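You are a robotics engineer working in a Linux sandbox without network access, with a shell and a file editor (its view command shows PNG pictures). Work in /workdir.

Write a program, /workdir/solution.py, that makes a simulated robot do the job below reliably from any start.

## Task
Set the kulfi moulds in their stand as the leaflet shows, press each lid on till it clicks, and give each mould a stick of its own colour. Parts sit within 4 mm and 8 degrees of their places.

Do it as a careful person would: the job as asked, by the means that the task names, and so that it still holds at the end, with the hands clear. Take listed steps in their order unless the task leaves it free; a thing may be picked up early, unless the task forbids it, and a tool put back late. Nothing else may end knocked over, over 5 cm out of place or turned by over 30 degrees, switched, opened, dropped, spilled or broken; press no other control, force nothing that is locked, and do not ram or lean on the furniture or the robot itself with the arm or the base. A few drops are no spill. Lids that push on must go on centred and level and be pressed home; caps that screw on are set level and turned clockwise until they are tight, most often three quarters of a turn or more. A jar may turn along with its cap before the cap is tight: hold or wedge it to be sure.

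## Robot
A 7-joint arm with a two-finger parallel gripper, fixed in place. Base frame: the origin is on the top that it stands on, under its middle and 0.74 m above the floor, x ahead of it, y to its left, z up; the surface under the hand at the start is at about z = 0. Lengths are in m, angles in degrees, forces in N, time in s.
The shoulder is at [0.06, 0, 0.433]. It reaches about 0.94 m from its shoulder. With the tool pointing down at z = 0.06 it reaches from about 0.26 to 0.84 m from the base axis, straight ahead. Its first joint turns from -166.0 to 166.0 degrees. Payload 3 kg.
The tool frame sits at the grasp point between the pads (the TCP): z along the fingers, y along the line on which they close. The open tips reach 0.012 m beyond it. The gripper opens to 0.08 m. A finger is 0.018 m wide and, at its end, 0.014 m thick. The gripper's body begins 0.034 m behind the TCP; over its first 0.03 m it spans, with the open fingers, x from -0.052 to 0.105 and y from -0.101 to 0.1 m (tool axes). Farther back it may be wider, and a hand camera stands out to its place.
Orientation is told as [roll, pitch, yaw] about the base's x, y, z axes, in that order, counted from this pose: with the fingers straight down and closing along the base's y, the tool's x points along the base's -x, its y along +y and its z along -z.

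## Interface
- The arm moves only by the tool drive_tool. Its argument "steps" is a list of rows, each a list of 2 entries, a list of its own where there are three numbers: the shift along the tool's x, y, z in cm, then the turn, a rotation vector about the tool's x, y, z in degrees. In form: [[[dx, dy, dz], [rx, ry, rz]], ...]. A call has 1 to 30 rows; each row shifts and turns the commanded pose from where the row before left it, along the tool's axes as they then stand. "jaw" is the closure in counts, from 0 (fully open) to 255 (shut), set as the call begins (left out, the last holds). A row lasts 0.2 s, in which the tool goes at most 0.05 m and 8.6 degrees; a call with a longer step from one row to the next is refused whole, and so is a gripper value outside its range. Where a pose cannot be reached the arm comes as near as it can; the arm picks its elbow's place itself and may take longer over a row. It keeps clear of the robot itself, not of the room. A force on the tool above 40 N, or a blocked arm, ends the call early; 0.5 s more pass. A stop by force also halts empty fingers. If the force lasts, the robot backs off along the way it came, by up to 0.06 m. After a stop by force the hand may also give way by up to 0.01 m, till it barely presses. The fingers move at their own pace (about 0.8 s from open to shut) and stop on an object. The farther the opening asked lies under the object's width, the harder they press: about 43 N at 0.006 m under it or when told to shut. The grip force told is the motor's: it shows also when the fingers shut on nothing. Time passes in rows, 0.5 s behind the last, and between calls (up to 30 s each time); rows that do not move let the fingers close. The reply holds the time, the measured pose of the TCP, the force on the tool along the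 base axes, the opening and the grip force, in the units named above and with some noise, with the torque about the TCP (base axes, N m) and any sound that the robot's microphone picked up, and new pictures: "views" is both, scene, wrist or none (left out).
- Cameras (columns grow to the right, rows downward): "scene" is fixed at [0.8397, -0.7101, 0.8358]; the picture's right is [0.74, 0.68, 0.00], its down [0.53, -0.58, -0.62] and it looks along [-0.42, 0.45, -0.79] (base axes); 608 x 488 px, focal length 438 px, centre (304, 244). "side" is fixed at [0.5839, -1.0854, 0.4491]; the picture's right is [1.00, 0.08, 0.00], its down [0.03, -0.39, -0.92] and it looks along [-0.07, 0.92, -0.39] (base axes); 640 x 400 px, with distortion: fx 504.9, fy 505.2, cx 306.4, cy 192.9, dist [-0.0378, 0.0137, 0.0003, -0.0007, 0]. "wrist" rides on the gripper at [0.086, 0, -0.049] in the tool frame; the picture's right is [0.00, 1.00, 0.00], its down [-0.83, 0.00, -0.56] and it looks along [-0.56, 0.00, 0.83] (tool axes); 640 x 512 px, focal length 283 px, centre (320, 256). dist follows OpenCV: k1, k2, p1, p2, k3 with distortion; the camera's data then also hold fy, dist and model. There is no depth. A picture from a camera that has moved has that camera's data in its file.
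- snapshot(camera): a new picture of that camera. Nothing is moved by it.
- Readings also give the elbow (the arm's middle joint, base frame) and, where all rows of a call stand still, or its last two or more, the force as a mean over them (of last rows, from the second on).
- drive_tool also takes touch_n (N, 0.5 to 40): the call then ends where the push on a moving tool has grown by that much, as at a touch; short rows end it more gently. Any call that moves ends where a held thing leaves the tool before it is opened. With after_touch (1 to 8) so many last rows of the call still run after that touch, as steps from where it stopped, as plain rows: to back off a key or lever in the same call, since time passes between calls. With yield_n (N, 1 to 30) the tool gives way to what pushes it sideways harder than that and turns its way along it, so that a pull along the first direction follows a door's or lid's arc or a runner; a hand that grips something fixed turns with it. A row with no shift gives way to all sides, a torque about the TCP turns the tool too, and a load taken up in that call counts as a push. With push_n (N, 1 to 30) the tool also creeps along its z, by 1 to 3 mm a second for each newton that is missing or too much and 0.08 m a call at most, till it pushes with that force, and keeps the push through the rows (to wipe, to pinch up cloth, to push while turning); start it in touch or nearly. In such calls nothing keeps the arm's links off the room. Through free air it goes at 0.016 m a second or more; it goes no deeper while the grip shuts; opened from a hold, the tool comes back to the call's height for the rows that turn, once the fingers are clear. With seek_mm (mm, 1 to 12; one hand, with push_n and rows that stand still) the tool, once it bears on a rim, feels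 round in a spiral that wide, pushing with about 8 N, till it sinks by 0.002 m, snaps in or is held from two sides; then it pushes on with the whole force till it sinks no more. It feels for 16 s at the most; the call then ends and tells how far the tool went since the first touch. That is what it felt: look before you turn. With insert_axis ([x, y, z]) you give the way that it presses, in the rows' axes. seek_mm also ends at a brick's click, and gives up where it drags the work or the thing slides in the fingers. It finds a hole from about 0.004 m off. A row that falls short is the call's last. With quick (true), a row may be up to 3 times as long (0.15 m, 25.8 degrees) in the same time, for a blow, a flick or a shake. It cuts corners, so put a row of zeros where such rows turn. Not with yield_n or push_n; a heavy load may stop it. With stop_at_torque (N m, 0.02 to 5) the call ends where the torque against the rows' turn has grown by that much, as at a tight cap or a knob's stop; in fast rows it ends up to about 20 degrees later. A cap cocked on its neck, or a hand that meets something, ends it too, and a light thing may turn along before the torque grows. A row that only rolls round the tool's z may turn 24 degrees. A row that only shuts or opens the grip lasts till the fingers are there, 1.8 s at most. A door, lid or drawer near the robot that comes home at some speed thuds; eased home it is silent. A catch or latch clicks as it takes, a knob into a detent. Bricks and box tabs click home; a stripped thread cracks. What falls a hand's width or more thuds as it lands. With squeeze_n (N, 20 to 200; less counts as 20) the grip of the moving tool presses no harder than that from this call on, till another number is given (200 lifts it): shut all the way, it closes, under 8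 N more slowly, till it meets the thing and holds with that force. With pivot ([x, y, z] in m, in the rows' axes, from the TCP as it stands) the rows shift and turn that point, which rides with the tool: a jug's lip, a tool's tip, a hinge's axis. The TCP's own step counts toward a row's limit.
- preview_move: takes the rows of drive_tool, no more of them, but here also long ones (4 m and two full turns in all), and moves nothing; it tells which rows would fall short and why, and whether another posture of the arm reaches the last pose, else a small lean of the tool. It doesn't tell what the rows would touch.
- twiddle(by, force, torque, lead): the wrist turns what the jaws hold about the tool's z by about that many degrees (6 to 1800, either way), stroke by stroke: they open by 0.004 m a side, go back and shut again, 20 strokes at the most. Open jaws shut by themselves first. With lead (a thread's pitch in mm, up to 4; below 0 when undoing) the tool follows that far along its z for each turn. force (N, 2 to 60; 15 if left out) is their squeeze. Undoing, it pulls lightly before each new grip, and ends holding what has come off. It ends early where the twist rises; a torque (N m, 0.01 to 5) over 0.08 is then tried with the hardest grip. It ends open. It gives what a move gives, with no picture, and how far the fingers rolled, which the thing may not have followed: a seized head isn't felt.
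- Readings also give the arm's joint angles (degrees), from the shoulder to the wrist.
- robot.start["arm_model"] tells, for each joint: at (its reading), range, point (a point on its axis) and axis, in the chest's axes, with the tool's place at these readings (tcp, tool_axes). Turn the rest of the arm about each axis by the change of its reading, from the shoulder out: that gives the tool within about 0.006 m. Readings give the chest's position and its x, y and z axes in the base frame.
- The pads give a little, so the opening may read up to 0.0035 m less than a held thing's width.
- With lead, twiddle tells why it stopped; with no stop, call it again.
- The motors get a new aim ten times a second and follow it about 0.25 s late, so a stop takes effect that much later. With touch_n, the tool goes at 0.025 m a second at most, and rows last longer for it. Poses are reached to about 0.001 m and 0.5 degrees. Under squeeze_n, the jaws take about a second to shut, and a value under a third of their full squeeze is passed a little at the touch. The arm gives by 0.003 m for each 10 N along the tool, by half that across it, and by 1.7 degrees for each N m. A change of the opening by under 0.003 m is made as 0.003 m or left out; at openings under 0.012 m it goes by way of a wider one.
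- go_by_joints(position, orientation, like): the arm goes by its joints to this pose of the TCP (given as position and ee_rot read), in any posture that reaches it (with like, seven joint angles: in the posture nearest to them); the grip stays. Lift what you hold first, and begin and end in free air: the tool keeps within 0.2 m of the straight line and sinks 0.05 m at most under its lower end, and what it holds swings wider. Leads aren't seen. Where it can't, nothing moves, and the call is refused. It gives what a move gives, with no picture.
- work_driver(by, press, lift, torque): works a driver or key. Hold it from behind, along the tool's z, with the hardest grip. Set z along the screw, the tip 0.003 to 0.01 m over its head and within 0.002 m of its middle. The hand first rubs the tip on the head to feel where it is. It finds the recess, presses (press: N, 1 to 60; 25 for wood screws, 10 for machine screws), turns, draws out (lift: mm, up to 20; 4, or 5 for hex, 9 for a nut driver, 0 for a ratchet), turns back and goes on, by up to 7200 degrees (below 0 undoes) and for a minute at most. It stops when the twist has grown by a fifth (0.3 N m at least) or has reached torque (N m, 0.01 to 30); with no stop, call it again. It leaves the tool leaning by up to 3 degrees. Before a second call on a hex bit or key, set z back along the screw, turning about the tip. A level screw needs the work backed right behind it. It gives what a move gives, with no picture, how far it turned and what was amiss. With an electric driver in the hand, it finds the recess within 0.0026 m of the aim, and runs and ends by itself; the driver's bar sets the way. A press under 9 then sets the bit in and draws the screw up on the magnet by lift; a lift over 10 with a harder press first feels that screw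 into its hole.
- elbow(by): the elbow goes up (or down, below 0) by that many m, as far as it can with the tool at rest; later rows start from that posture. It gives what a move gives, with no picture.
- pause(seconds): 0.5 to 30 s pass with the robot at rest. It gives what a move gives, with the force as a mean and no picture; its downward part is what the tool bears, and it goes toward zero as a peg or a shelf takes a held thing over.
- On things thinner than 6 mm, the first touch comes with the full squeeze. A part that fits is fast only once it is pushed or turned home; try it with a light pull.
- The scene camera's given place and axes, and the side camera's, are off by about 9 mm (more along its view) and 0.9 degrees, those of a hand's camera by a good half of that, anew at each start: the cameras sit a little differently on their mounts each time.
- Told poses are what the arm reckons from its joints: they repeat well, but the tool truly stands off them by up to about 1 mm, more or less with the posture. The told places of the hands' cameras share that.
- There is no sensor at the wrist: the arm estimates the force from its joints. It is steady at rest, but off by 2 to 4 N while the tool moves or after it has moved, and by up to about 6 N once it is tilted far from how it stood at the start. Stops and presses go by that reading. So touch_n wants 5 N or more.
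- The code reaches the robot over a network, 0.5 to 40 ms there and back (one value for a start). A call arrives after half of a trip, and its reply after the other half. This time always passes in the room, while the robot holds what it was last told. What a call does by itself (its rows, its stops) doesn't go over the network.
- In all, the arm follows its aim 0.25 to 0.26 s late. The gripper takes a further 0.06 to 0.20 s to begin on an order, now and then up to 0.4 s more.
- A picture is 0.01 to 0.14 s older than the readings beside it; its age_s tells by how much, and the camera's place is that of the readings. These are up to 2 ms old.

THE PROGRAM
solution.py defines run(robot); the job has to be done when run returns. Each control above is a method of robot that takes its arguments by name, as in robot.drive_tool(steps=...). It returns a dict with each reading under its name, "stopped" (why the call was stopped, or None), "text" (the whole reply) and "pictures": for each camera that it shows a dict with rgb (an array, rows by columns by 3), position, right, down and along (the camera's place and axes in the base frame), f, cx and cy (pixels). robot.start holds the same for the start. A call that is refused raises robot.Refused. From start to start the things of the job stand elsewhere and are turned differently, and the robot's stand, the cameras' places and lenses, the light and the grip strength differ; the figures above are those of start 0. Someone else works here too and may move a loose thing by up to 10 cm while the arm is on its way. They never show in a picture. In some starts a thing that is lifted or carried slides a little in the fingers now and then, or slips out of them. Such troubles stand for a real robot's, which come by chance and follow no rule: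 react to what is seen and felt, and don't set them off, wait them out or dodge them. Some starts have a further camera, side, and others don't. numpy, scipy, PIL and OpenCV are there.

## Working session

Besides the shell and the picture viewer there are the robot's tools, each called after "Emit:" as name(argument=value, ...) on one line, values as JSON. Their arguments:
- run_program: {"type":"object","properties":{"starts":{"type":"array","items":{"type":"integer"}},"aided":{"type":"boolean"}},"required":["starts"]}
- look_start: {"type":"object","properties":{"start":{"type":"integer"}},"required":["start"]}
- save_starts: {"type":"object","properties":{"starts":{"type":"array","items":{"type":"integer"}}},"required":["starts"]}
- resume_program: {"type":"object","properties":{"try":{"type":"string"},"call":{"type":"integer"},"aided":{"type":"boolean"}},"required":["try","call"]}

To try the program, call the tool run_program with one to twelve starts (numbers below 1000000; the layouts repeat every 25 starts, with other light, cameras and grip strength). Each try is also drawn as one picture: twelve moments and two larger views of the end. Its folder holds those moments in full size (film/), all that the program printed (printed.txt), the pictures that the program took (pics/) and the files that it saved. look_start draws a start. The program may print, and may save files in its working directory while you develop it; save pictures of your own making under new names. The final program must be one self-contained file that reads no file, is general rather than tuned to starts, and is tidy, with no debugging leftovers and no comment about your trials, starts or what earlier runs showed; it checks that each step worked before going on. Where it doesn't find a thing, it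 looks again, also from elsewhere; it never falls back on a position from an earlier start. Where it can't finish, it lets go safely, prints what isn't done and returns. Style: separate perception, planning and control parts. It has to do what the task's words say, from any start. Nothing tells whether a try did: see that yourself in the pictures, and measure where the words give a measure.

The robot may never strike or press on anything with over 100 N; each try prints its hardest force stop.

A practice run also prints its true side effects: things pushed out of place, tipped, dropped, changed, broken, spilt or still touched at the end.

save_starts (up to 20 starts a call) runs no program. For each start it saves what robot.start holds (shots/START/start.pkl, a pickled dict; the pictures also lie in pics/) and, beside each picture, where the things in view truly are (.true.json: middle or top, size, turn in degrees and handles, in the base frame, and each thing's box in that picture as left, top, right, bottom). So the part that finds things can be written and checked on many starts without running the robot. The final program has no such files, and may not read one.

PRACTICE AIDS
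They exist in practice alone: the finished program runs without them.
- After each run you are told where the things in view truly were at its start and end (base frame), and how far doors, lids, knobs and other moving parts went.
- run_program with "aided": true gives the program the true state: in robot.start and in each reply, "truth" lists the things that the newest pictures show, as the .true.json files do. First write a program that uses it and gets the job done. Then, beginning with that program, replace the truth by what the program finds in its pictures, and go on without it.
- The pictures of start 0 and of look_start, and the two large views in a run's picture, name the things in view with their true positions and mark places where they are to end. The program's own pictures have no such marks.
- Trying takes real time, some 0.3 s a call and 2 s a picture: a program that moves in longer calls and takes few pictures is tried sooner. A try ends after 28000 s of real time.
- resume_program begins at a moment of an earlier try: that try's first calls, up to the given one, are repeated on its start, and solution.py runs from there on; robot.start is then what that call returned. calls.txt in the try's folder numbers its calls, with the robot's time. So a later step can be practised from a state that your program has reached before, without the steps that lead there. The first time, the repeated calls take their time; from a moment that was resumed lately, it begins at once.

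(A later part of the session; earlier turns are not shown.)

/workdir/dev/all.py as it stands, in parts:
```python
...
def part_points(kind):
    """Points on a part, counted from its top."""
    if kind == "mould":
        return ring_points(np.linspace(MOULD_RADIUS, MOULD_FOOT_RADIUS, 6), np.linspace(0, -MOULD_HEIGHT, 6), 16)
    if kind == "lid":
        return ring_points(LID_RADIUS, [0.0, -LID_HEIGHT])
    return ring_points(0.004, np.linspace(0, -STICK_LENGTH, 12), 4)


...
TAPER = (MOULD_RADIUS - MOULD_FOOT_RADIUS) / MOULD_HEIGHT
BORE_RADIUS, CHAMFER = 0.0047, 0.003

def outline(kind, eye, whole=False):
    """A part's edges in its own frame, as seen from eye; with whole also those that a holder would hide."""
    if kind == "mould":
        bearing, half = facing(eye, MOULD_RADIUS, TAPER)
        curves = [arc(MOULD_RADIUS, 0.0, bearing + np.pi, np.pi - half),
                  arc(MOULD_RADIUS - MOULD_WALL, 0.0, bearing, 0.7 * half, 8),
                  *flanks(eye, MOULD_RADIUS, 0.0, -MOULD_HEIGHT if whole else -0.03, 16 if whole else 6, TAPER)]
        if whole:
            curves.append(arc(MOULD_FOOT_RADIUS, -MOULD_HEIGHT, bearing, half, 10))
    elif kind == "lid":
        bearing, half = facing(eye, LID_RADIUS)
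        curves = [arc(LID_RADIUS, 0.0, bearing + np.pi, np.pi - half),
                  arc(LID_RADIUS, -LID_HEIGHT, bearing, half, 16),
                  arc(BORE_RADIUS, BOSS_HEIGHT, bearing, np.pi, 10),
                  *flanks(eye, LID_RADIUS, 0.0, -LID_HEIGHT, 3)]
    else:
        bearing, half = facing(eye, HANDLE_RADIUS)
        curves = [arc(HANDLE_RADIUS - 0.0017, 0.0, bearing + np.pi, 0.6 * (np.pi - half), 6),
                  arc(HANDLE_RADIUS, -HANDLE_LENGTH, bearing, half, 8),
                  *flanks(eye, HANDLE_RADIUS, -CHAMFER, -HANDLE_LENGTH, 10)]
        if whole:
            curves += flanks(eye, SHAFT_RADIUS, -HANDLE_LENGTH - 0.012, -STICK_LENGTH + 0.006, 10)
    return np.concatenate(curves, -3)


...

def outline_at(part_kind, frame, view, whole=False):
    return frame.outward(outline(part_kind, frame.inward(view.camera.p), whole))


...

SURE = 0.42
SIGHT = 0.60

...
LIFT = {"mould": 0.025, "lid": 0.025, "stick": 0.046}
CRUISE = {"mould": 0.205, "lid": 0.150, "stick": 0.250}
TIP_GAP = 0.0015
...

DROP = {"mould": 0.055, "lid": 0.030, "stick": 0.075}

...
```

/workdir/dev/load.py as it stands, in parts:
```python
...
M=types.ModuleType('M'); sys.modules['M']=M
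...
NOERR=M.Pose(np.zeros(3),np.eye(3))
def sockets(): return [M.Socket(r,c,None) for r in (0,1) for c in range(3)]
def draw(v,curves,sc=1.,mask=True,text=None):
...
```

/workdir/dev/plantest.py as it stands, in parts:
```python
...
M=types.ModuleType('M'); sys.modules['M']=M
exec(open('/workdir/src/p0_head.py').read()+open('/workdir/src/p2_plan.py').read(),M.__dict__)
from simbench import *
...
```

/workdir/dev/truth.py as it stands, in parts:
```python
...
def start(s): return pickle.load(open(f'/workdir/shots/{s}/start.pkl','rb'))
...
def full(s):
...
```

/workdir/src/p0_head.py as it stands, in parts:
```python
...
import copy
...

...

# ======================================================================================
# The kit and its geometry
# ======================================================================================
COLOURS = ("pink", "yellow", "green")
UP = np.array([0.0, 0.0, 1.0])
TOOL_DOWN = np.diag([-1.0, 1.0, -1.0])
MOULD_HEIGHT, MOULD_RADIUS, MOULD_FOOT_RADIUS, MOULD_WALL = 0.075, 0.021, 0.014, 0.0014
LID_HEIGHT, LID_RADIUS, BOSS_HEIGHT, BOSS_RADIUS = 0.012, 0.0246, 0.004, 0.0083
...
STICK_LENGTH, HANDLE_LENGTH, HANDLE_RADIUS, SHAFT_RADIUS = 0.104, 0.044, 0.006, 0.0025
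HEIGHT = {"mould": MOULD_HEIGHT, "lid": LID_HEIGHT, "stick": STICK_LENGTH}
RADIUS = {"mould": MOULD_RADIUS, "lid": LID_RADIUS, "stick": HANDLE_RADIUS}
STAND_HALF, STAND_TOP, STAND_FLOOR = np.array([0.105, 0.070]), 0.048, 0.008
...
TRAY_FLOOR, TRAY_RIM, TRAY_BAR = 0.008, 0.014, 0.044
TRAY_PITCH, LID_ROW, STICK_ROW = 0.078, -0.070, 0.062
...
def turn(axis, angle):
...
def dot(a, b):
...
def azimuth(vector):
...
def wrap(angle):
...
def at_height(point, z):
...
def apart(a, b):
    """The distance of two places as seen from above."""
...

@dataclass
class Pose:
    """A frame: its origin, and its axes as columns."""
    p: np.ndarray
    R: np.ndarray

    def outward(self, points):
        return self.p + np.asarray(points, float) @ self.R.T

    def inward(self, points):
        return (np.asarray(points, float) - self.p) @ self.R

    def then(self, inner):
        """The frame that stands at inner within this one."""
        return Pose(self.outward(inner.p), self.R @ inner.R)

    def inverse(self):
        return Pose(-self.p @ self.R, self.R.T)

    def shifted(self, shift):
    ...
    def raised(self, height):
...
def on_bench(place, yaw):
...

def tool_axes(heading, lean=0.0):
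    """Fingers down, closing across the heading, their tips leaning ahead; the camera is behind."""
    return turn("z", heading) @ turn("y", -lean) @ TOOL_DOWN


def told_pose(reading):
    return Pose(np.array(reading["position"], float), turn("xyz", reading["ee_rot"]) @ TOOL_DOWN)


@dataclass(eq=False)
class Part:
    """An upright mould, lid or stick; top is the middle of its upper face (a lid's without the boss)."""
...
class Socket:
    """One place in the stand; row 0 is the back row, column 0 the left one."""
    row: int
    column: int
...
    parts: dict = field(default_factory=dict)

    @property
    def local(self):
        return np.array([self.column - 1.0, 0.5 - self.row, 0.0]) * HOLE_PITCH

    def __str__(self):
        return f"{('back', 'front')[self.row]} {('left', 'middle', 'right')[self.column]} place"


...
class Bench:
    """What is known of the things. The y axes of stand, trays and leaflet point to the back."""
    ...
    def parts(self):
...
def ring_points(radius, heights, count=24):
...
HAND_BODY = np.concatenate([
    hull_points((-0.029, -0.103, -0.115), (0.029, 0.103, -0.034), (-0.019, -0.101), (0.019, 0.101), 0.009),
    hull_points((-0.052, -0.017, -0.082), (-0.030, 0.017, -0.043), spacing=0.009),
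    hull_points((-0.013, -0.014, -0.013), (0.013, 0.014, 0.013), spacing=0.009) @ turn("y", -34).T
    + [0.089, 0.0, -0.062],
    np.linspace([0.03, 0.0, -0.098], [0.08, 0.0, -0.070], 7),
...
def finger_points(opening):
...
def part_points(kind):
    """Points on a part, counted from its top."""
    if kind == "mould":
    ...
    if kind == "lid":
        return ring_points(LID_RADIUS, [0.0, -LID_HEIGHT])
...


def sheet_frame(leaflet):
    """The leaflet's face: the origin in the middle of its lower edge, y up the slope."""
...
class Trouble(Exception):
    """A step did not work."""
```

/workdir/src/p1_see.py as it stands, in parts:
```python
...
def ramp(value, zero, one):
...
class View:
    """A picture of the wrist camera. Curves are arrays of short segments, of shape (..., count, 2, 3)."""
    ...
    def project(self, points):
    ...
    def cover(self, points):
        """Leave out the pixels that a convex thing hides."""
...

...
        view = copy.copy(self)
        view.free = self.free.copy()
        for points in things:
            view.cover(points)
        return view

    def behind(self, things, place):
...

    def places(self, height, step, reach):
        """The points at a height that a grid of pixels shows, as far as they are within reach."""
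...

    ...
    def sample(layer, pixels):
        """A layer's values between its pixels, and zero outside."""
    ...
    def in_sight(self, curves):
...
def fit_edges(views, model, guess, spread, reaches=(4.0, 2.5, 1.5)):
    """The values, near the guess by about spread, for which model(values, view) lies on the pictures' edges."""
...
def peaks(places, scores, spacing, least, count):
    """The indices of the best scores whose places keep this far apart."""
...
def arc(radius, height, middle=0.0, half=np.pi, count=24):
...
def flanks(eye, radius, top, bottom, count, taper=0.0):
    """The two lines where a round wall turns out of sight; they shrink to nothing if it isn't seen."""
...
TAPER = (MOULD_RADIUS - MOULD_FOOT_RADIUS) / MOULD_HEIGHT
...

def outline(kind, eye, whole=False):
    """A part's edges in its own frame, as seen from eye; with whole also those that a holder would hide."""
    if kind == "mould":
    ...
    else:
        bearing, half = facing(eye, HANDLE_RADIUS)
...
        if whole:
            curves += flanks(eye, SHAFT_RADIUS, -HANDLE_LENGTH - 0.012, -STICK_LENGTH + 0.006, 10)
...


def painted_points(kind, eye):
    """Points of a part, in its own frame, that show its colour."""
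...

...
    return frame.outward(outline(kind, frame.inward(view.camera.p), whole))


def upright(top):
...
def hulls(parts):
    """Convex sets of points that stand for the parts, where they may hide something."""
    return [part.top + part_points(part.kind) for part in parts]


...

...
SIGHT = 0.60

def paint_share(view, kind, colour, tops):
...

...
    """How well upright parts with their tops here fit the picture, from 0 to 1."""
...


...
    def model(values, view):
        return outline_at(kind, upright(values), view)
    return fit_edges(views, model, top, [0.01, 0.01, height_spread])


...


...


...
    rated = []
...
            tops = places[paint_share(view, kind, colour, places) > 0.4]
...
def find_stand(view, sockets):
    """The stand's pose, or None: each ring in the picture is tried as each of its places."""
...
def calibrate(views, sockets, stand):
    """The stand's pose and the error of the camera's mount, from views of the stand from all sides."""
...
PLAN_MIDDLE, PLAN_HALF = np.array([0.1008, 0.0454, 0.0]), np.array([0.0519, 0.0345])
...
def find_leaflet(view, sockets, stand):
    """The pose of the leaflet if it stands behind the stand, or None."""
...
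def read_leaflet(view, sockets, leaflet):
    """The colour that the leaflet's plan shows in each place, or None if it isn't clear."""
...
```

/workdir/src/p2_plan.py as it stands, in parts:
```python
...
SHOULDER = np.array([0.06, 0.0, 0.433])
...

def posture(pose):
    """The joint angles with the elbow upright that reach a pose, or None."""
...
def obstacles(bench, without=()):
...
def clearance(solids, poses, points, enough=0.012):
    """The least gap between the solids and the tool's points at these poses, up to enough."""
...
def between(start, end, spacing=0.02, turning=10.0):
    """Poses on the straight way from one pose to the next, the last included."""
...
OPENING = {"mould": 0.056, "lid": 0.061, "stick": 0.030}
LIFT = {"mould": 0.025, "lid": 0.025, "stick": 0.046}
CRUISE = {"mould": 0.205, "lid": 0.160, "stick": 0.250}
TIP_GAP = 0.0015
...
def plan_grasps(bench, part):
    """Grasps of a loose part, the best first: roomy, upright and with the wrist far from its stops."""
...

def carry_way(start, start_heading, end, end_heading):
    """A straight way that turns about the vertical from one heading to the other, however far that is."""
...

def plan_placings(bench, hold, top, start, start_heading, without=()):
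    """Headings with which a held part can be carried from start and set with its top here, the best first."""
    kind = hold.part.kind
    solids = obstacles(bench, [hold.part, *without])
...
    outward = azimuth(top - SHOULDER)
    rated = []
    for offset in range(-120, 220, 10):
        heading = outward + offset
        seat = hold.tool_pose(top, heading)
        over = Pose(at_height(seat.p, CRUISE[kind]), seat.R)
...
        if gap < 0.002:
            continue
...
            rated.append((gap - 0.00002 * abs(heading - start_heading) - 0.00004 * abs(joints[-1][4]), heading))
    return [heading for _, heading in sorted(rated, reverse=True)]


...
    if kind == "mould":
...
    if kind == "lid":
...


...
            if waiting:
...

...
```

View /workdir/view/a.png

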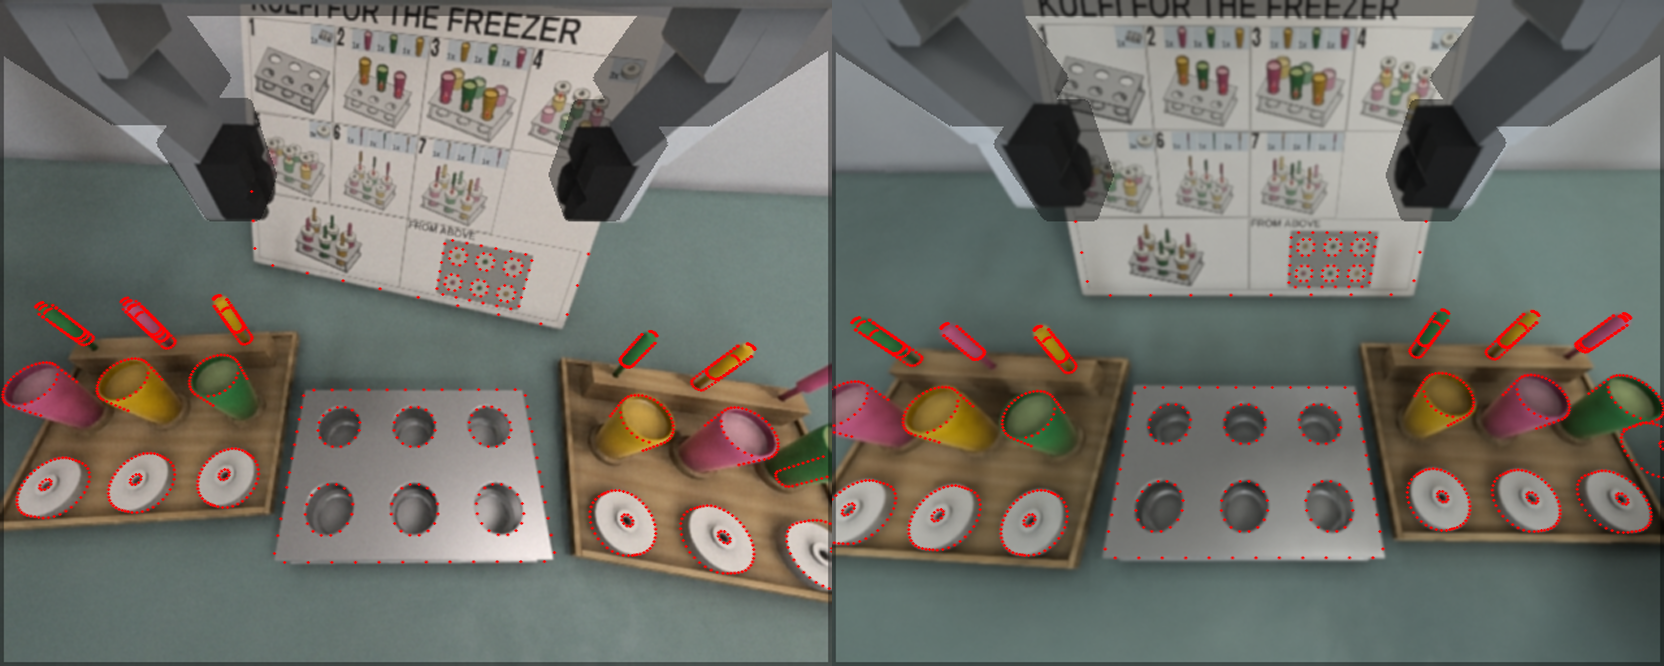

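```bash
cd /workdir && df -h . | tail -1
python - <<'E'
s=open('src/p1_see.py').read()
s=s.replace('''        curves = [arc(HANDLE_RADIUS - 0.0017, 0.0, bearing + np.pi, 0.6 * (np.pi - half), 6),
                  arc(HANDLE_RADIUS, -HANDLE_LENGTH, bearing, half, 8),
                  *flanks(eye, HANDLE_RADIUS, -CHAMFER, -HANDLE_LENGTH, 10)]
''','''        ends = [arc(HANDLE_RADIUS - 0.0017, 0.0, bearing + np.pi, 0.6 * (np.pi - half), 5),
                arc(HANDLE_RADIUS, -HANDLE_LENGTH, bearing, 0.8 * half, 6)]
        curves = END_WEIGHT * ends + flanks(eye, HANDLE_RADIUS, -CHAMFER, -HANDLE_LENGTH, 10)
''').replace('BORE_RADIUS, CHAMFER = 0.0047, 0.003','BORE_RADIUS, CHAMFER, END_WEIGHT = 0.0047, 0.003, 3')
a=s.index('def likeness'); b=s.index('# ======================================================================================\n# Perception: the stand')
s=s[:a]+'''def likeness(view, kind, colour, tops, blur=1.0, least=0.8):
    """How well upright parts with their tops here fit the picture, from 0 to 1."""
    support = view.support(tops[..., None, None, :] + outline(kind, view.camera.p - tops), blur, least)
    return np.maximum(support, 0) * ramp(paint_share(view, kind, colour, tops), 0.2, 0.75)


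def refine(views, kind, top, height_spread=0.0002):
    def model(values, view):
        return outline_at(kind, upright(values), view)
    return fit_edges(views, model, top, [0.01, 0.01, height_spread])


def among(view, bench, part):
    """The view less what the other parts hide of this one."""
    return view.behind(hulls(other for other in bench.parts() if other is not part), part.top)


def locate(views, bench, part, height_spread=0.0002):
    """The top of a part that the newest view shows about where it was thought to be, or None."""
    views = [among(view, bench, part) for view in views]
    tops = part.top + np.mgrid[-6:7, -6:7, 0:1].reshape(3, -1).T * 0.001
    top = tops[likeness(views[-1], part.kind, part.colour, tops, 2.0, 0.4).argmax()]
    top = refine(views, part.kind, top, height_spread)
    return top if likeness(views[-1], part.kind, part.colour, top, 1.5, 0.4) > SURE else None


def find_parts(view, known=()):
    """The upright parts in a view besides the known ones. What one part explains is not counted for another."""
    rated = []
    for kind, height in HEIGHT.items():
        places = view.places(TRAY_FLOOR + height, 2, SIGHT)
        for colour in ("white",) if kind == "lid" else COLOURS:
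            tops = places[paint_share(view, kind, colour, places) > 0.4]
            for index in peaks(tops, likeness(view, kind, colour, tops, 1.5), RADIUS[kind], 0.3, 10):
                top = refine([view], kind, tops[index], 0.0002 if kind == "stick" else 0.002)
                rated.append((likeness(view, kind, colour, top), Part(kind, colour, top)))
    rest, found = view.less(hulls(known)), []
    for score, part in sorted(rated, key=lambda entry: -entry[0]):
        own = rest.project(part.top + painted_points(part.kind, view.camera.p - part.top))
        if score > NEW and rest.sample(rest.free, own).mean() > 0.5:
            found.append(part)
            rest = rest.less(hulls([part]))
    return found


def take_stock(bench, view):
    """Bring the list of loose parts in line with a view."""
    for part in list(bench.loose):
        clear = among(view, bench, part).in_sight(outline_at(part.kind, upright(part.top), view)) > 0.85
        if clear and np.linalg.norm(part.top - view.camera.p) < SIGHT:
            top = locate([view], bench, part, 0.0002 if part.kind == "stick" else 0.001)
            if top is None:
                bench.loose.remove(part)
            else:
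                part.top = top
    for part in find_parts(view, bench.parts()):
        if all(apart(part.top, other.top) > RADIUS[part.kind] for other in bench.parts()):
            bench.loose.append(part)


def find_trays(bench):
    """The trays' poses, from the rows in which the loose parts stand."""
    rows = {"lid": LID_ROW, "mould": 0.0, "stick": STICK_ROW}
    places = np.array([part.top[:2] for part in bench.loose]).reshape(-1, 2)
    slots = np.array([[(k * TRAY_PITCH, rows[part.kind], 0.0) for k in (-1, 0, 1)] for part in bench.loose])

    def misfit(values):
        gaps = on_bench(values, values[2]).outward(slots)[..., :2] - places[:, None]
        return gaps[np.arange(len(gaps)), dot(gaps, gaps).argmin(1)] / 0.005

    def members(values):
        return np.exp(-dot(misfit(values), misfit(values)) / 4).sum()

    trays = []
    guesses = [(*(place - (turn("z", yaw) @ slot)[:2]), yaw) for place, own in zip(places, slots) for slot in own
               for yaw in bench.stand.yaw + np.arange(-45, 46, 3)]
    for guess in sorted(guesses, key=members, reverse=True):
        if members(guess) > 2.2 and all(apart(guess, tray.p) > 0.25 for tray in trays):
            fit = least_squares(lambda values: np.tanh(misfit(values)).ravel(), guess, x_scale=[0.005, 0.005, 2], loss="arctan")
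            trays.append(on_bench(fit.x, fit.x[2]))
    return trays


def find_held(view, hold):
    """How a part now sits in the fingers, or None if it isn't seen there."""
    kind, best = hold.part.kind, (0.0, None)
    shifts = np.mgrid[-12:13, 0:1, -8:25].reshape(3, -1).T * 0.001
    for tilt in range(-30, 31, 3):
        frame = view.tool.then(replace(hold, lean=hold.lean + tilt).frame)
        tops = frame.inward(view.tool.outward(hold.top + shifts))
        curves = tops[:, None, None] + outline(kind, frame.inward(view.camera.p) - tops, True)
        scores = view.support(frame.outward(curves), 2.0) - 3 * np.linalg.norm(shifts, axis=1) - 0.003 * abs(tilt)
        if scores.max() > best[0]:
            best = (scores.max(), np.r_[hold.top + shifts[scores.argmax()], hold.lean + tilt])
    if best[1] is None:
        return None

    def model(values, _):
        return outline_at(kind, view.tool.then(Hold(hold.part, values[3], values[:3]).frame), view, True)

    values = fit_edges([view], model, best[1], [0.002, 0.0002, 0.002, 1.0])
    return Hold(hold.part, values[3], values[:3]) if view.support(model(values, view), 1.5) > SURE else None


'''+s[b:]
s=s.replace('SURE = 0.42\n','SURE, NEW = 0.42, 0.55\n')
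a=s.index('    def behind(self'); b=s.index('    def places(self')
s=s[:a]+'''    def less(self, things):
        view = copy.copy(self)
        view.free = self.free.copy()
        for points in things:
            view.cover(points)
        return view

    def behind(self, things, place):
        """This view less what is hidden by those of the things that are nearer or higher than the place."""
        return self.less(points for points in things if points[:, 2].mean() > place[2]
                         or apart(points.mean(0), self.camera.p) < apart(place, self.camera.p) - 0.01)

'''+s[b:]
s=s.replace('def outline_at(part_kind, frame, view, whole=False):\n    return frame.outward(outline(part_kind,','def outline_at(kind, frame, view, whole=False):\n    return frame.outward(outline(kind,')
s=s.replace('''    return [part.top + part_points(part.kind) for part in parts]''','''    return [part.top + part_points(part.kind) for part in parts]''')
open('src/p1_see.py','w').write(s)

h=open('src/p0_head.py').read(); p=open('src/p2_plan.py').read()
h=h.replace('from dataclasses import dataclass, field','from dataclasses import dataclass, field, replace')
a=p.index('def tool_axes'); b=p.index('def posture'); ta=p[a:b]; p=p[:a]+p[b:]
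h=h.replace('def told_pose',ta+'def told_pose')
a=p.index('@dataclass\nclass Hold'); b=p.index('DROP = {'); p=p[:a]+p[b:]
h=h.replace('@dataclass(eq=False)\nclass Socket','''@dataclass
class Hold:
    """A part in the fingers: the tool's lean at which it stands upright, and its top in the tool's frame."""
    part: Part
    lean: float
    top: np.ndarray

    @property
    def frame(self):
        return Pose(self.top, tool_axes(0.0, self.lean).T)

    def tool_pose(self, top, heading):
        """Where the tool has to be for the part to stand upright with its top here."""
        axes = tool_axes(heading, self.lean)
        return Pose(top - axes @ self.top, axes)


@dataclass(eq=False)
class Socket''')
h=h.replace('''    column: int
    colour: str
''','''    column: int
    colour: str = None
''')
h=h.replace('return ring_points(0.004, np.linspace(0, -STICK_LENGTH, 12), 4)','''heights = np.linspace(0, -STICK_LENGTH, 13)
    return ring_points(np.where(heights > -HANDLE_LENGTH, HANDLE_RADIUS, SHAFT_RADIUS), heights, 8)''')
a=p.index('DROP = {'); b=p.index('def carry_way'); p=p[:a]+p[b:]
p=p.replace('"lid": 0.150, "stick": 0.250}','"lid": 0.160, "stick": 0.250}')
a=p.index('def plan_placings')
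p=p[:a]+'''def plan_placings(bench, hold, top, start, start_heading, without=()):
    """Headings with which a held part can be carried from start and set with its top here, the best first."""
    kind = hold.part.kind
    solids = obstacles(bench, [hold.part, *without])
    hand = np.concatenate([HAND_BODY, finger_points(OPENING[kind])])
    laden = np.concatenate([hand, hold.frame.outward(part_points(kind))])
    outward = azimuth(top - SHOULDER)
    rated = []
    for offset in range(-120, 220, 10):
        heading = outward + offset
        seat = hold.tool_pose(top, heading)
        over = Pose(at_height(seat.p, CRUISE[kind]), seat.R)
        gap = clearance(solids, [seat, seat.raised(0.02), over], hand)
        if gap < 0.002:
            continue
        stops = [start] + carry_way(start, start_heading, over, heading)
        way = [pose for a, b in zip(stops, stops[1:]) for pose in between(a, b, 0.05, 30.0)]
        joints = [posture(pose) for pose in way + [seat]]
        if all(q is not None for q in joints) and clearance(solids, way, laden) > 0.005:
            rated.append((gap - 0.00002 * abs(heading - start_heading) - 0.00004 * abs(joints[-1][4]), heading))
    return [heading for _, heading in sorted(rated, reverse=True)]


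def seat_of(bench, socket, kind):
    """Where the top of a part is when it is home in this place."""
    if kind == "mould":
        return bench.stand.outward(at_height(socket.local, STAND_FLOOR + MOULD_HEIGHT))
    if kind == "lid":
        return socket.parts["mould"].top + LID_ROOF * UP
    return socket.parts["lid"].top + (BOSS_HEIGHT + HANDLE_LENGTH) * UP


def next_sockets(bench):
    """The kind of part that is due and the places that wait for it, in the leaflet's order."""
    for kind in HEIGHT:
        for row in (0, 1):
            waiting = [socket for socket in bench.sockets if socket.row == row and kind not in socket.parts]
            if waiting:
                return kind, waiting
    return None, []


def suits(part, socket):
    return part.kind == "lid" or part.colour == socket.colour


def plan_moves(bench, part, socket):
    """Grasps of a part from which it can be set in a place, each with the headings that do it."""
    top = seat_of(bench, socket, part.kind)
    for grasp in plan_grasps(bench, part)[:12]:
        hold = Hold(part, grasp.lean, grasp.grip.inward(part.top))
        headings = plan_placings(bench, hold, top, grasp.entry, grasp.heading, socket.parts.values())
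        if headings:
            yield grasp, headings


# ======================================================================================
# Planning: where to look from
# ======================================================================================

OVERVIEWS = [Pose(turn("z", bearing) @ [0.40, 0.0, 0.52], tool_axes(bearing, -18.0))
             for bearing in (0, 35, -35, 80, -80, 125, -125)]
GAZE = turn("y", -20) @ UP


def plan_view(bench, camera, target, distance, wish):
    """A pose, headed as near the wish as may be, from which the camera (placed so on the tool) sees a target."""
    solids, outward = obstacles(bench), azimuth(target - SHOULDER)
    points = np.concatenate([HAND_BODY, finger_points(0.08)])
    choices = [(outward + offset, lean) for offset in range(-110, 210, 10) for lean in (0, -15, 15, -30, 30)]
    for heading, lean in sorted(choices, key=lambda choice: abs(wrap(choice[0] - wish)) + 3 * abs(choice[1])):
        axes = tool_axes(heading, lean)
        pose = Pose(target - axes @ (camera + distance * GAZE), axes)
        if posture(pose) is not None and clearance(solids, [pose, pose.raised(0.05)], points, 0.03) > 0.025:
            return pose
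    return None
'''
h=h.replace('STICK_LENGTH, HANDLE_LENGTH','LID_ROOF = 0.003\nSTICK_LENGTH, HANDLE_LENGTH',1)
open('src/p0_head.py','w').write(h); open('src/p2_plan.py','w').write(p)
E
cat > src/p3_ctrl.py <<'E'


# ======================================================================================
# Control
# ======================================================================================

FULL_OPENING = 0.08
TRANSIT = 0.32
STILL = [[0.0, 0.0, 0.0], [0.0, 0.0, 0.0]]


def jaw_counts(opening):
    return int(round(255 * (1 - np.clip(opening / FULL_OPENING, 0, 1))))


def angle_between(a, b):
    return float(np.degrees(Rotation.from_matrix(a.R.T @ b.R).magnitude()))


class Arm:
    """Moves the tool to poses in the base frame, and keeps track of the commanded pose."""

    def __init__(self, robot):
        self.robot = robot
        self.reading = robot.start
        self.aim = self.pose

    @property
    def pose(self):
        return told_pose(self.reading)

    @property
    def width(self):
        return self.reading["width"]

    def rows(self, way, step, turning):
        rows, at = [], self.aim
        for goal in way:
            for pose in between(at, goal, step, turning):
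                swing = Rotation.from_matrix(at.R.T @ pose.R).as_rotvec(degrees=True)
                rows.append(([(100 * at.inward(pose.p)).tolist(), swing.tolist()], pose))
                at = pose
        return rows

    def note(self, reading, aim):
        """Take in a reply; tell whether the tool came to its aim."""
        self.reading = reading
        arrived = (not reading["stopped"] and np.linalg.norm(self.pose.p - aim.p) < 0.004
                   and angle_between(self.pose, aim) < 2.0)
        self.aim = aim if arrived else self.pose
        return arrived

    def drive(self, way, step=0.035, turning=8.0, **options):
        """Go through these poses; tell whether the last one was reached."""
        rows = self.rows(way, step, turning)
        for first in range(0, len(rows), 30):
            batch = rows[first:first + 30]
            if not self.note(self.robot.drive_tool(steps=[row for row, _ in batch], **options), batch[-1][1]):
                return False
        return True

    def move(self, way, **options):
        if not self.drive(way, **options):
            raise Trouble(f"a move fell short: {self.reading['stopped'] or 'out of reach'}")

    def can_drive(self, way):
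        reply = self.robot.preview_move(steps=[row for row, _ in self.rows(way, 1.0, 90.0)])
        return "would fall short" not in reply

    def rise(self, height):
        """Go straight up, as near to this height as the arm gets."""
        if self.aim.p[2] < height - 0.005:
            self.drive([Pose(at_height(self.aim.p, height), self.aim.R)])
            if self.reading["stopped"]:
                raise Trouble(f"the hand could not rise: {self.reading['stopped']}")

    def fly_to(self, pose):
        """With an empty hand: up, over by the joints into the posture with the elbow upright, and down."""
        self.rise(TRANSIT)
        stops = [pose.raised(height) for height in np.linspace(max(0.0, TRANSIT - pose.p[2]), 0.0, 6)]
        high = next((stop for stop in stops if posture(stop) is not None), None)
        if high is None:
            raise Trouble("a pose is out of reach")
        angles = Rotation.from_matrix(high.R @ TOOL_DOWN).as_euler("xyz", degrees=True)
        reply = self.robot.go_by_joints(position=high.p.tolist(), orientation=angles.tolist(),
                                        like=posture(high).tolist())
        if not self.note(reply, high):
            raise Trouble(f"a swing fell short: {reply['stopped']}")
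        if high.p[2] > pose.p[2]:
            self.move([pose])

    def set_jaws(self, opening, **options):
        self.note(self.robot.drive_tool(steps=[STILL], jaw=jaw_counts(opening), **options), self.aim)

    def press(self, force, rows, **options):
        """Push straight down with this force; tell whether something clicked."""
        reply = self.robot.drive_tool(steps=[STILL] * rows, push_n=force,
                                      insert_axis=(self.aim.R.T @ -UP).tolist(), **options)
        self.note(reply, told_pose(reply))
        return self.heard_click()

    def heard_click(self):
        return any(line.startswith("heard") and ("snap" in line or "click" in line)
                   for line in self.reading["text"].splitlines())

    def picture(self):
        """A reading with a picture of the wrist camera, taken at rest."""
        self.note(self.robot.drive_tool(steps=[STILL], views="wrist"), self.aim)
        return self.reading
E
cat > src/p4_job.py <<'E'


# ======================================================================================
# The job
# ======================================================================================

SQUEEZE, GUARD, LID_PRESS = 30, 8, 28
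GRIP_WIDTH = {"mould": (0.036, 0.045), "lid": (0.043, 0.052), "stick": (0.007, 0.015)}
ABOVE = {"mould": 0.052, "lid": 0.018, "stick": 0.070}
MOST_TROUBLES = 14


class Job:
    def __init__(self, robot):
        self.arm = Arm(robot)
        self.bench = Bench(sockets=[Socket(row, column) for row in (0, 1) for column in range(3)])
        self.camera = self.arm.pose.inward(robot.start["pictures"]["wrist"]["position"])
        self.mount_error = upright(np.zeros(3))
        self.hold = None

    # ---- looking round ----

    def look(self):
        return View(self.arm.picture(), self.mount_error)

    def look_at(self, target, distance, wish):
        pose = plan_view(self.bench, self.camera, target, distance, wish)
        if pose is None:
            return None
        self.arm.fly_to(pose)
        return self.look()

    def search_stand(self):
        for pose in OVERVIEWS:
            self.arm.fly_to(pose)
            stand = find_stand(self.look(), self.bench.sockets)
            if stand is not None:
                return stand
        raise Trouble("the stand was not found")

    def calibrate_camera(self):
        """Look at the stand from all sides to learn how the camera sits on the hand; return those views."""
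        stand = self.search_stand()
        outward = azimuth(stand.p - SHOULDER)
        offsets = sorted(np.clip((stand.yaw + 90 * k - outward + 135) % 360 - 135, -110, 200) for k in range(4))
        readings = []
        for offset in offsets:
            lengthwise = abs(wrap(2 * (outward + offset - stand.yaw))) < 90
            pose = Pose(at_height(stand.p, 0.22 if lengthwise else 0.30), tool_axes(outward + offset))
            if posture(pose) is not None:
                self.arm.fly_to(pose)
                readings.append(self.arm.picture())
        views = [View(reading, self.mount_error) for reading in readings]
        self.bench.stand, self.mount_error = calibrate(views, self.bench.sockets, stand)
        return [View(reading, self.mount_error) for reading in readings]

    def study_leaflet(self, views):
        """Find the leaflet, which tells the stand's back from its front, and read its plan."""
        bench = self.bench
        for side in (bench.stand, on_bench(bench.stand.p, bench.stand.yaw + 180)):
            view = max(views, key=lambda view: view.camera.R[:, 2] @ side.R[:, 1])
            bench.leaflet = find_leaflet(view, bench.sockets, side)
            if bench.leaflet is not None:
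                bench.stand = side
                break
        else:
            raise Trouble("the leaflet was not found")
        plan = sheet_frame(bench.leaflet).outward(PLAN_MIDDLE)
        for distance, turned in ((0.20, 0), (0.23, 25), (0.23, -25)):
            camera = plan + turn("z", bench.leaflet.yaw + turned) @ [0.0, -0.65 * distance, 0.0]
            view = self.look_at(camera + turn("z", bench.leaflet.yaw + turned) @ [0.0, 0.34 * distance, 0.0],
                                distance, bench.leaflet.yaw + 90 + turned)
            colours = view and read_leaflet(view, bench.sockets, bench.leaflet)
            if colours:
                for socket, colour in zip(bench.sockets, colours):
                    socket.colour = colour
                return
        raise Trouble("the leaflet could not be read")

    def lacking(self):
        """Whether fewer loose parts are known than the job still needs."""
        for kind in HEIGHT:
            for colour in COLOURS:
                waiting = [s for s in self.bench.sockets if kind not in s.parts and (kind == "lid" or s.colour == colour)]
                if waiting and sum(p.kind == kind and suits(p, waiting[0]) for p in self.bench.loose) < len(waiting):
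                    return True
        return False

    def survey_parts(self):
        """Look to both sides of the stand, and farther round it while parts are missing."""
        bench = self.bench
        bench.loose.clear()
        sides = [(-0.25, 0.0, 90), (0.25, 0.0, 90)]
        farther = [(-0.25, 0.0, 0), (0.25, 0.0, 180), (0.0, 0.05, 90), (-0.15, -0.15, 90), (0.15, -0.15, 90),
                   (-0.40, 0.0, 180), (0.40, 0.0, 0), (-0.2, 0.1, 45), (0.2, 0.1, 135)]
        for count, (x, y, heading) in enumerate(sides + farther):
            if count >= len(sides) and not self.lacking():
                break
            view = self.look_at(bench.stand.outward([x, y, 0.04]), 0.34, bench.stand.yaw + heading)
            if view is not None:
                take_stock(bench, view)
        trays = find_trays(bench)
        bench.trays = trays + [old for old in bench.trays if all(apart(old.p, new.p) > 0.2 for new in trays)]

    def survey(self):
        self.arm.rise(0.40)
        self.arm.set_jaws(FULL_OPENING)
        self.study_leaflet(self.calibrate_camera())
        self.survey_parts()


def run(robot):
    job = Job(robot)
    job.survey()
E
cat > dev/rec.py <<'E'


# ---------------- dev only ----------------
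import pickle, time, traceback
_run = run
LOG = []
class Proxy:
    def __init__(s, r): s._r = r; s.start = r.start; s.Refused = r.Refused; s.n = 0
    def __getattr__(s, name):
        f = getattr(s._r, name)
        def call(**k):
            s.n += 1
            r = f(**k); d = dict(r); d['call'] = name; d['n'] = s.n; d['args'] = k
            d['where'] = [fr.name for fr in traceback.extract_stack()[:-1] if fr.name not in ('run', 'call', 'traced')][-5:]
            if d.get('pictures'): d['pictures'] = {c: dict(p, rgb=cv2.imencode('.png', p['rgb'])[1]) for c, p in d['pictures'].items()}
            if JOB: d['state'] = copy.deepcopy((JOB[0].bench, JOB[0].hold, JOB[0].mount_error))
            LOG.append(d)
            return r
        return call
JOB = []
_init = Job.__init__
def init(s, robot): _init(s, robot); JOB.append(s)
Job.__init__ = init
def plain(o):
    import dataclasses
    if dataclasses.is_dataclass(o): return {'_': type(o).__name__, **{k: plain(v) for k, v in vars(o).items()}}
    if isinstance(o, dict): return {k: plain(v) for k, v in o.items()}
    if isinstance(o, (list, tuple)): return [plain(v) for v in o]
    return o
def run(robot):
    t = time.process_time()
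    try: _run(Proxy(robot))
    except Exception: print(traceback.format_exc()[-700:])
    finally:
        LOG.append({'call': 'end', 'state': (JOB[0].bench, JOB[0].hold, JOB[0].mount_error)})
        pickle.dump(plain(LOG), open('out.pkl', 'wb')); print('cpu %.0f' % (time.process_time() - t))
E
cat > dev/build.sh <<'E'
#!/bin/bash
cd /workdir; cat src/p*.py > solution.py
if [ "$1" != final ]; then cat dev/rec.py >> solution.py; fi
python -m pyflakes solution.py 2>/dev/null; python -c "import ast;ast.parse(open('/workdir/solution.py').read())"
E
chmod +x dev/build.sh; dev/build.sh
cat >> dev/load.py <<'E'
def unplain(o):
    if isinstance(o,dict):
        d={k:unplain(v) for k,v in o.items() if k!='_'}
        return getattr(M,o['_'])(**d) if '_' in o else d
    if isinstance(o,list): return [unplain(v) for v in o]
    return o
def log(run):
    import glob
    f=sorted(glob.glob(f'/workdir/runs/{run}/out.pkl'))[-1]
    return [unplain(d) for d in pickle.load(open(f,'rb'))]
def view(d,err=None):
    r=dict(d); r['pictures']={c:dict(p,rgb=cv2.imdecode(p['rgb'],1)) for c,p in d['pictures'].items()}
    return M.View(r,err or d['state'][2])
E
cat > dev/t1.py <<'E'
from load import *
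from truth import full
ims=[]
for f,s in (('004_start0',0),('004_start1',1)):
    o=pickle.load(open(f'/workdir/runs/{f}/out.pkl','rb'))
    v=M.View(o[0],NOERR); b=M.Bench(sockets=sockets()); b.stand=M.on_bench(*full(s)['stand'])
    t=time.time(); M.take_stock(b,v); print([str(p) for p in b.loose],time.time()-t)
    t=time.time(); M.take_stock(b,v); print(len(b.loose),time.time()-t)
    t=time.time(); print([(T.p,T.yaw) for T in M.find_trays(b)],time.time()-t)
E
cd dev; python t1.py
```

```text
/dev/vda        252G  1.9G   80G   3% /
['white lid', 'pink mould', 'white lid', 'white lid', 'yellow mould', 'white lid', 'yellow mould', 'white lid', 'pink mould', 'green mould', 'yellow stick', 'pink stick', 'yellow stick', 'green stick', 'green stick', 'white lid'] 2.0590403079986572
16 2.444180488586426
[(array([ 0.3229, -0.0693,  0.    ]), -38.011803705262054), (array([ 0.6831, -0.4433,  0.    ]), -50.26603343291598)] 0.18169951438903809
['white lid', 'white lid', 'green mould', 'white lid', 'pink stick', 'white lid', 'yellow mould', 'white lid', 'green mould', 'yellow stick', 'yellow mould', 'pink mould', 'white lid', 'green stick', 'yellow stick', 'pink stick', 'green stick', 'pink mould'] 1.9254624843597412
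18 2.460961103439331
[(array([0.3581, 0.0289, 0.    ]), -137.27682286933367), (array([0.7133, 0.3906, 0.    ]), -138.22249956222134)] 0.2120509147644043
```

```bash
cd /workdir && python - <<'E'
s=open('src/p4_job.py').read()
a=s.index('        for distance, turned in ((0.20, 0)'); b=s.index('            colours = view and')
s=s[:a]+'''        for distance, heading in ((0.19, 90), (0.22, 115), (0.22, 65)):
            view = self.look_at(plan + 0.02 * sheet_frame(bench.leaflet).R[:, 2], distance, bench.leaflet.yaw + heading)
'''+s[b:]
open('src/p4_job.py','w').write(s)
E
dev/build.sh; echo ok
```

```text
ok
```

Emit:
run_program(starts=[2,7,8,14,17])

```text
start 2: the program ran to its end; ended at 65 s after 31 calls; force stops 0; side effects: none; picture: runs/009_start2/film.png
truly, at the start (base frame, m): kulfi stand middle [0.529, -0.242, 0.024], turned -172.0 degrees; yellow kulfi mould middle [0.782, -0.233, 0.046], turned -180.0 degrees; yellow kulfi stick middle [0.705, -0.296, 0.06], turned -180.0 degrees; green kulfi mould middle [0.704, -0.233, 0.046], turned -180.0 degrees; green kulfi stick middle [0.861, -0.295, 0.06], turned -180.0 degrees; pink kulfi mould middle [0.86, -0.233, 0.046], turned -180.0 degrees; pink kulfi stick middle [0.783, -0.294, 0.06], turned -180.0 degrees; pink kulfi mould middle [0.263, -0.231, 0.046], turned 171.0 degrees; pink kulfi stick middle [0.177, -0.279, 0.06], turned 171.0 degrees; green kulfi mould middle [0.186, -0.219, 0.046], turned 171.0 degrees; green kulfi stick middle [0.33, -0.305, 0.06], turned 171.0 degrees; yellow kulfi mould middle [0.34, -0.244, 0.046], turned 171.0 degrees; yellow kulfi stick middle [0.253, -0.293, 0.06], turned 171.0 degrees; mould lid middle [0.86, -0.163, 0.016], turned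 -180.0 degrees; mould lid middle [0.782, -0.163, 0.016], turned -180.0 degrees; mould lid middle [0.704, -0.163, 0.016], turned -180.0 degrees
truly, at the end (base frame, m): kulfi stand middle [0.529, -0.242, 0.024], turned -172.0 degrees; yellow kulfi mould middle [0.782, -0.233, 0.046], turned -180.0 degrees; yellow kulfi stick middle [0.705, -0.296, 0.06], turned -180.0 degrees; green kulfi mould middle [0.704, -0.233, 0.046], turned -180.0 degrees; green kulfi stick middle [0.861, -0.295, 0.06], turned -180.0 degrees; pink kulfi mould middle [0.86, -0.233, 0.046], turned -180.0 degrees; pink kulfi stick middle [0.783, -0.294, 0.06], turned -180.0 degrees; pink kulfi mould middle [0.263, -0.231, 0.046], turned 171.0 degrees; pink kulfi stick middle [0.177, -0.279, 0.06], turned 171.0 degrees; green kulfi mould middle [0.186, -0.219, 0.046], turned 171.0 degrees; green kulfi stick middle [0.33, -0.305, 0.06], turned 171.0 degrees; yellow kulfi mould middle [0.34, -0.244, 0.046], turned 171.0 degrees; yellow kulfi stick middle [0.253, -0.293, 0.06], turned 171.0 degrees; mould lid middle [0.86, -0.163, 0.016], turned -180.0 degrees; mould lid middle [0.782, -0.163, 0.016], turned -180.0 degrees; mould lid middle [0.704, -0.163, 0.016], turned -180.0 degrees
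cpu 23

start 7: the program ran to its end; ended at 65 s after 31 calls; force stops 0; side effects: none; picture: runs/009_start7/film.png
truly, at the start (base frame, m): kulfi stand middle [0.462, -0.28, 0.024], turned -37.0 degrees; yellow kulfi mould middle [0.324, -0.047, 0.046], turned -47.0 degrees; yellow kulfi stick middle [0.422, -0.062, 0.06], turned -47.0 degrees; green kulfi mould middle [0.377, -0.104, 0.046], turned -47.0 degrees; green kulfi stick middle [0.316, 0.052, 0.06], turned -47.0 degrees; pink kulfi mould middle [0.27, 0.01, 0.046], turned -47.0 degrees; pink kulfi stick middle [0.368, -0.006, 0.06], turned -47.0 degrees; pink kulfi mould middle [0.688, -0.442, 0.046], turned -62.0 degrees; pink kulfi stick middle [0.778, -0.482, 0.06], turned -62.0 degrees; green kulfi mould middle [0.724, -0.511, 0.046], turned -62.0 degrees; green kulfi stick middle [0.706, -0.344, 0.06], turned -62.0 degrees; yellow kulfi mould middle [0.651, -0.373, 0.046], turned -62.0 degrees; yellow kulfi stick middle [0.742, -0.413, 0.06], turned -62.0 degrees; mould lid middle [0.219, -0.038, 0.016], turned -47.0 degrees; mould lid middle [0.272, -0.095, 0.016], turned -47.0 degrees; mould lid middle [0.326, -0.152, 0.016], turned -47.0 degrees
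truly, at the end (base frame, m): kulfi stand middle [0.462, -0.28, 0.024], turned -37.0 degrees; yellow kulfi mould middle [0.324, -0.047, 0.046], turned -47.0 degrees; yellow kulfi stick middle [0.422, -0.062, 0.06], turned -47.0 degrees; green kulfi mould middle [0.377, -0.104, 0.046], turned -47.0 degrees; green kulfi stick middle [0.316, 0.052, 0.06], turned -47.0 degrees; pink kulfi mould middle [0.27, 0.01, 0.046], turned -47.0 degrees; pink kulfi stick middle [0.368, -0.006, 0.06], turned -47.0 degrees; pink kulfi mould middle [0.688, -0.442, 0.046], turned -62.0 degrees; pink kulfi stick middle [0.778, -0.482, 0.06], turned -62.0 degrees; green kulfi mould middle [0.724, -0.511, 0.046], turned -62.0 degrees; green kulfi stick middle [0.706, -0.344, 0.06], turned -62.0 degrees; yellow kulfi mould middle [0.651, -0.373, 0.046], turned -62.0 degrees; yellow kulfi stick middle [0.742, -0.413, 0.06], turned -62.0 degrees; mould lid middle [0.219, -0.038, 0.016], turned -47.0 degrees; mould lid middle [0.272, -0.095, 0.016], turned -47.0 degrees; mould lid middle [0.326, -0.152, 0.016], turned -47.0 degrees
cpu 23

start 8: the program ran to its end; ended at 86 s after 43 calls; force stops 0; side effects: none; picture: runs/009_start8/film.png
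truly, at the start (base frame, m): kulfi stand middle [0.52, 0.169, 0.024], turned -2.0 degrees; yellow kulfi mould middle [0.264, 0.189, 0.046], turned -3.0 degrees; yellow kulfi stick middle [0.345, 0.247, 0.06], turned -3.0 degrees; green kulfi mould middle [0.342, 0.185, 0.046], turned -3.0 degrees; green kulfi stick middle [0.189, 0.255, 0.06], turned -3.0 degrees; pink kulfi mould middle [0.186, 0.193, 0.046], turned -3.0 degrees; pink kulfi stick middle [0.267, 0.25, 0.06], turned -3.0 degrees; pink kulfi mould middle [0.802, 0.18, 0.046], turned 11.0 degrees; pink kulfi stick middle [0.867, 0.254, 0.06], turned 11.0 degrees; green kulfi mould middle [0.879, 0.194, 0.046], turned 11.0 degrees; green kulfi stick middle [0.714, 0.226, 0.06], turned 11.0 degrees; yellow kulfi mould middle [0.726, 0.165, 0.046], turned 11.0 degrees; yellow kulfi stick middle [0.791, 0.241, 0.06], turned 11.0 degrees; mould lid middle [0.183, 0.123, 0.016], turned -3.0 degrees; mould lid middle [0.261, 0.119, 0.016], turned -3.0 degrees; mould lid middle [0.339, 0.115, 0.016], turned -3.0 degrees
truly, at the end (base frame, m): kulfi stand middle [0.52, 0.169, 0.024], turned -2.0 degrees; yellow kulfi mould middle [0.264, 0.189, 0.046], turned -3.0 degrees; yellow kulfi stick middle [0.345, 0.247, 0.06], turned -3.0 degrees; green kulfi mould middle [0.342, 0.185, 0.046], turned -3.0 degrees; green kulfi stick middle [0.189, 0.255, 0.06], turned -3.0 degrees; pink kulfi mould middle [0.186, 0.193, 0.046], turned -3.0 degrees; pink kulfi stick middle [0.267, 0.25, 0.06], turned -3.0 degrees; pink kulfi mould middle [0.802, 0.18, 0.046], turned 11.0 degrees; pink kulfi stick middle [0.867, 0.254, 0.06], turned 11.0 degrees; green kulfi mould middle [0.879, 0.194, 0.046], turned 11.0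 degrees; green kulfi stick middle [0.714, 0.226, 0.06], turned 11.0 degrees; yellow kulfi mould middle [0.726, 0.165, 0.046], turned 11.0 degrees; yellow kulfi stick middle [0.791, 0.241, 0.06], turned 11.0 degrees; mould lid middle [0.183, 0.123, 0.016], turned -3.0 degrees; mould lid middle [0.261, 0.119, 0.016], turned -3.0 degrees; mould lid middle [0.339, 0.115, 0.016], turned -3.0 degrees
cpu 27

start 14: the program ran to its end; ended at 60 s after 31 calls; force stops 0; side effects: none; picture: runs/009_start14/film.png
truly, at the start (base frame, m): kulfi stand middle [0.53, 0.138, 0.024], turned -5.0 degrees; yellow kulfi mould middle [0.256, 0.172, 0.046], turned -4.0 degrees; yellow kulfi stick middle [0.338, 0.229, 0.06], turned -4.0 degrees; green kulfi mould middle [0.334, 0.167, 0.046], turned -4.0 degrees; green kulfi stick middle [0.182, 0.24, 0.06], turned -4.0 degrees; pink kulfi mould middle [0.178, 0.178, 0.046], turned -4.0 degrees; pink kulfi stick middle [0.26, 0.233, 0.06], turned -4.0 degrees; pink kulfi mould middle [0.812, 0.183, 0.046], turned -8.0 degrees; pink kulfi stick middle [0.898, 0.233, 0.06], turned -8.0 degrees; green kulfi mould middle [0.889, 0.172, 0.046], turned -8.0 degrees; green kulfi stick middle [0.743, 0.255, 0.06], turned -8.0 degrees; yellow kulfi mould middle [0.735, 0.194, 0.046], turned -8.0 degrees; yellow kulfi stick middle [0.821, 0.244, 0.06], turned -8.0 degrees; mould lid middle [0.173, 0.108, 0.016], turned -4.0 degrees; mould lid middle [0.251, 0.103, 0.016], turned -4.0 degrees; mould lid middle [0.329, 0.097, 0.016], turned -4.0 degrees
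truly, at the end (base frame, m): kulfi stand middle [0.53, 0.138, 0.024], turned -5.0 degrees; yellow kulfi mould middle [0.256, 0.172, 0.046], turned -4.0 degrees; yellow kulfi stick middle [0.338, 0.229, 0.06], turned -4.0 degrees; green kulfi mould middle [0.334, 0.167, 0.046], turned -4.0 degrees; green kulfi stick middle [0.182, 0.24, 0.06], turned -4.0 degrees; pink kulfi mould middle [0.178, 0.178, 0.046], turned -4.0 degrees; pink kulfi stick middle [0.26, 0.233, 0.06], turned -4.0 degrees; pink kulfi mould middle [0.812, 0.183, 0.046], turned -8.0 degrees; pink kulfi stick middle [0.898, 0.233, 0.06], turned -8.0 degrees; green kulfi mould middle [0.889, 0.172, 0.046], turned -8.0 degrees; green kulfi stick middle [0.743, 0.255, 0.06], turned -8.0 degrees; yellow kulfi mould middle [0.735, 0.194, 0.046], turned -8.0 degrees; yellow kulfi stick middle [0.821, 0.244, 0.06], turned -8.0 degrees; mould lid middle [0.173, 0.108, 0.016], turned -4.0 degrees; mould lid middle [0.251, 0.103, 0.016], turned -4.0 degrees; mould lid middle [0.329, 0.097, 0.016], turned -4.0 degrees
cpu 20

start 17: the program ran to its end; ended at 62 s after 31 calls; force stops 0; side effects: none; picture: runs/009_start17/film.png
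truly, at the start (base frame, m): kulfi stand middle [0.434, 0.173, 0.024], turned -137.0 degrees; yellow kulfi mould middle [0.672, 0.327, 0.046], turned -132.0 degrees; yellow kulfi stick middle [0.666, 0.227, 0.06], turned -132.0 degrees; green kulfi mould middle [0.62, 0.269, 0.046], turned -132.0 degrees; green kulfi stick middle [0.77, 0.344, 0.06], turned -132.0 degrees; pink kulfi mould middle [0.724, 0.385, 0.046], turned -132.0 degrees; pink kulfi stick middle [0.717, 0.287, 0.06], turned -132.0 degrees; pink kulfi mould middle [0.283, -0.043, 0.046], turned -127.0 degrees; pink kulfi stick middle [0.284, -0.142, 0.06], turned -127.0 degrees; green kulfi mould middle [0.236, -0.105, 0.046], turned -127.0 degrees; green kulfi stick middle [0.38, -0.018, 0.06], turned -127.0 degrees; yellow kulfi mould middle [0.33, 0.02, 0.046], turned -127.0 degrees; yellow kulfi stick middle [0.333, -0.08, 0.06], turned -127.0 degrees; mould lid middle [0.671, 0.432, 0.016], turned -132.0 degrees; mould lid middle [0.62, 0.374, 0.016], turned -132.0 degrees; mould lid middle [0.568, 0.315, 0.016], turned -132.0 degrees
truly, at the end (base frame, m): kulfi stand middle [0.434, 0.173, 0.024], turned -137.0 degrees; yellow kulfi mould middle [0.672, 0.327, 0.046], turned -132.0 degrees; yellow kulfi stick middle [0.666, 0.227, 0.06], turned -132.0 degrees; green kulfi mould middle [0.62, 0.269, 0.046], turned -132.0 degrees; green kulfi stick middle [0.77, 0.344, 0.06], turned -132.0 degrees; pink kulfi mould middle [0.724, 0.385, 0.046], turned -132.0 degrees; pink kulfi stick middle [0.717, 0.287, 0.06], turned -132.0 degrees; pink kulfi mould middle [0.283, -0.043, 0.046], turned -127.0 degrees; pink kulfi stick middle [0.284, -0.142, 0.06], turned -127.0 degrees; green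 kulfi mould middle [0.236, -0.105, 0.046], turned -127.0 degrees; green kulfi stick middle [0.38, -0.018, 0.06], turned -127.0 degrees; yellow kulfi mould middle [0.33, 0.02, 0.046], turned -127.0 degrees; yellow kulfi stick middle [0.333, -0.08, 0.06], turned -127.0 degrees; mould lid middle [0.671, 0.432, 0.016], turned -132.0 degrees; mould lid middle [0.62, 0.374, 0.016], turned -132.0 degrees; mould lid middle [0.568, 0.315, 0.016], turned -132.0 degrees
cpu 20
```

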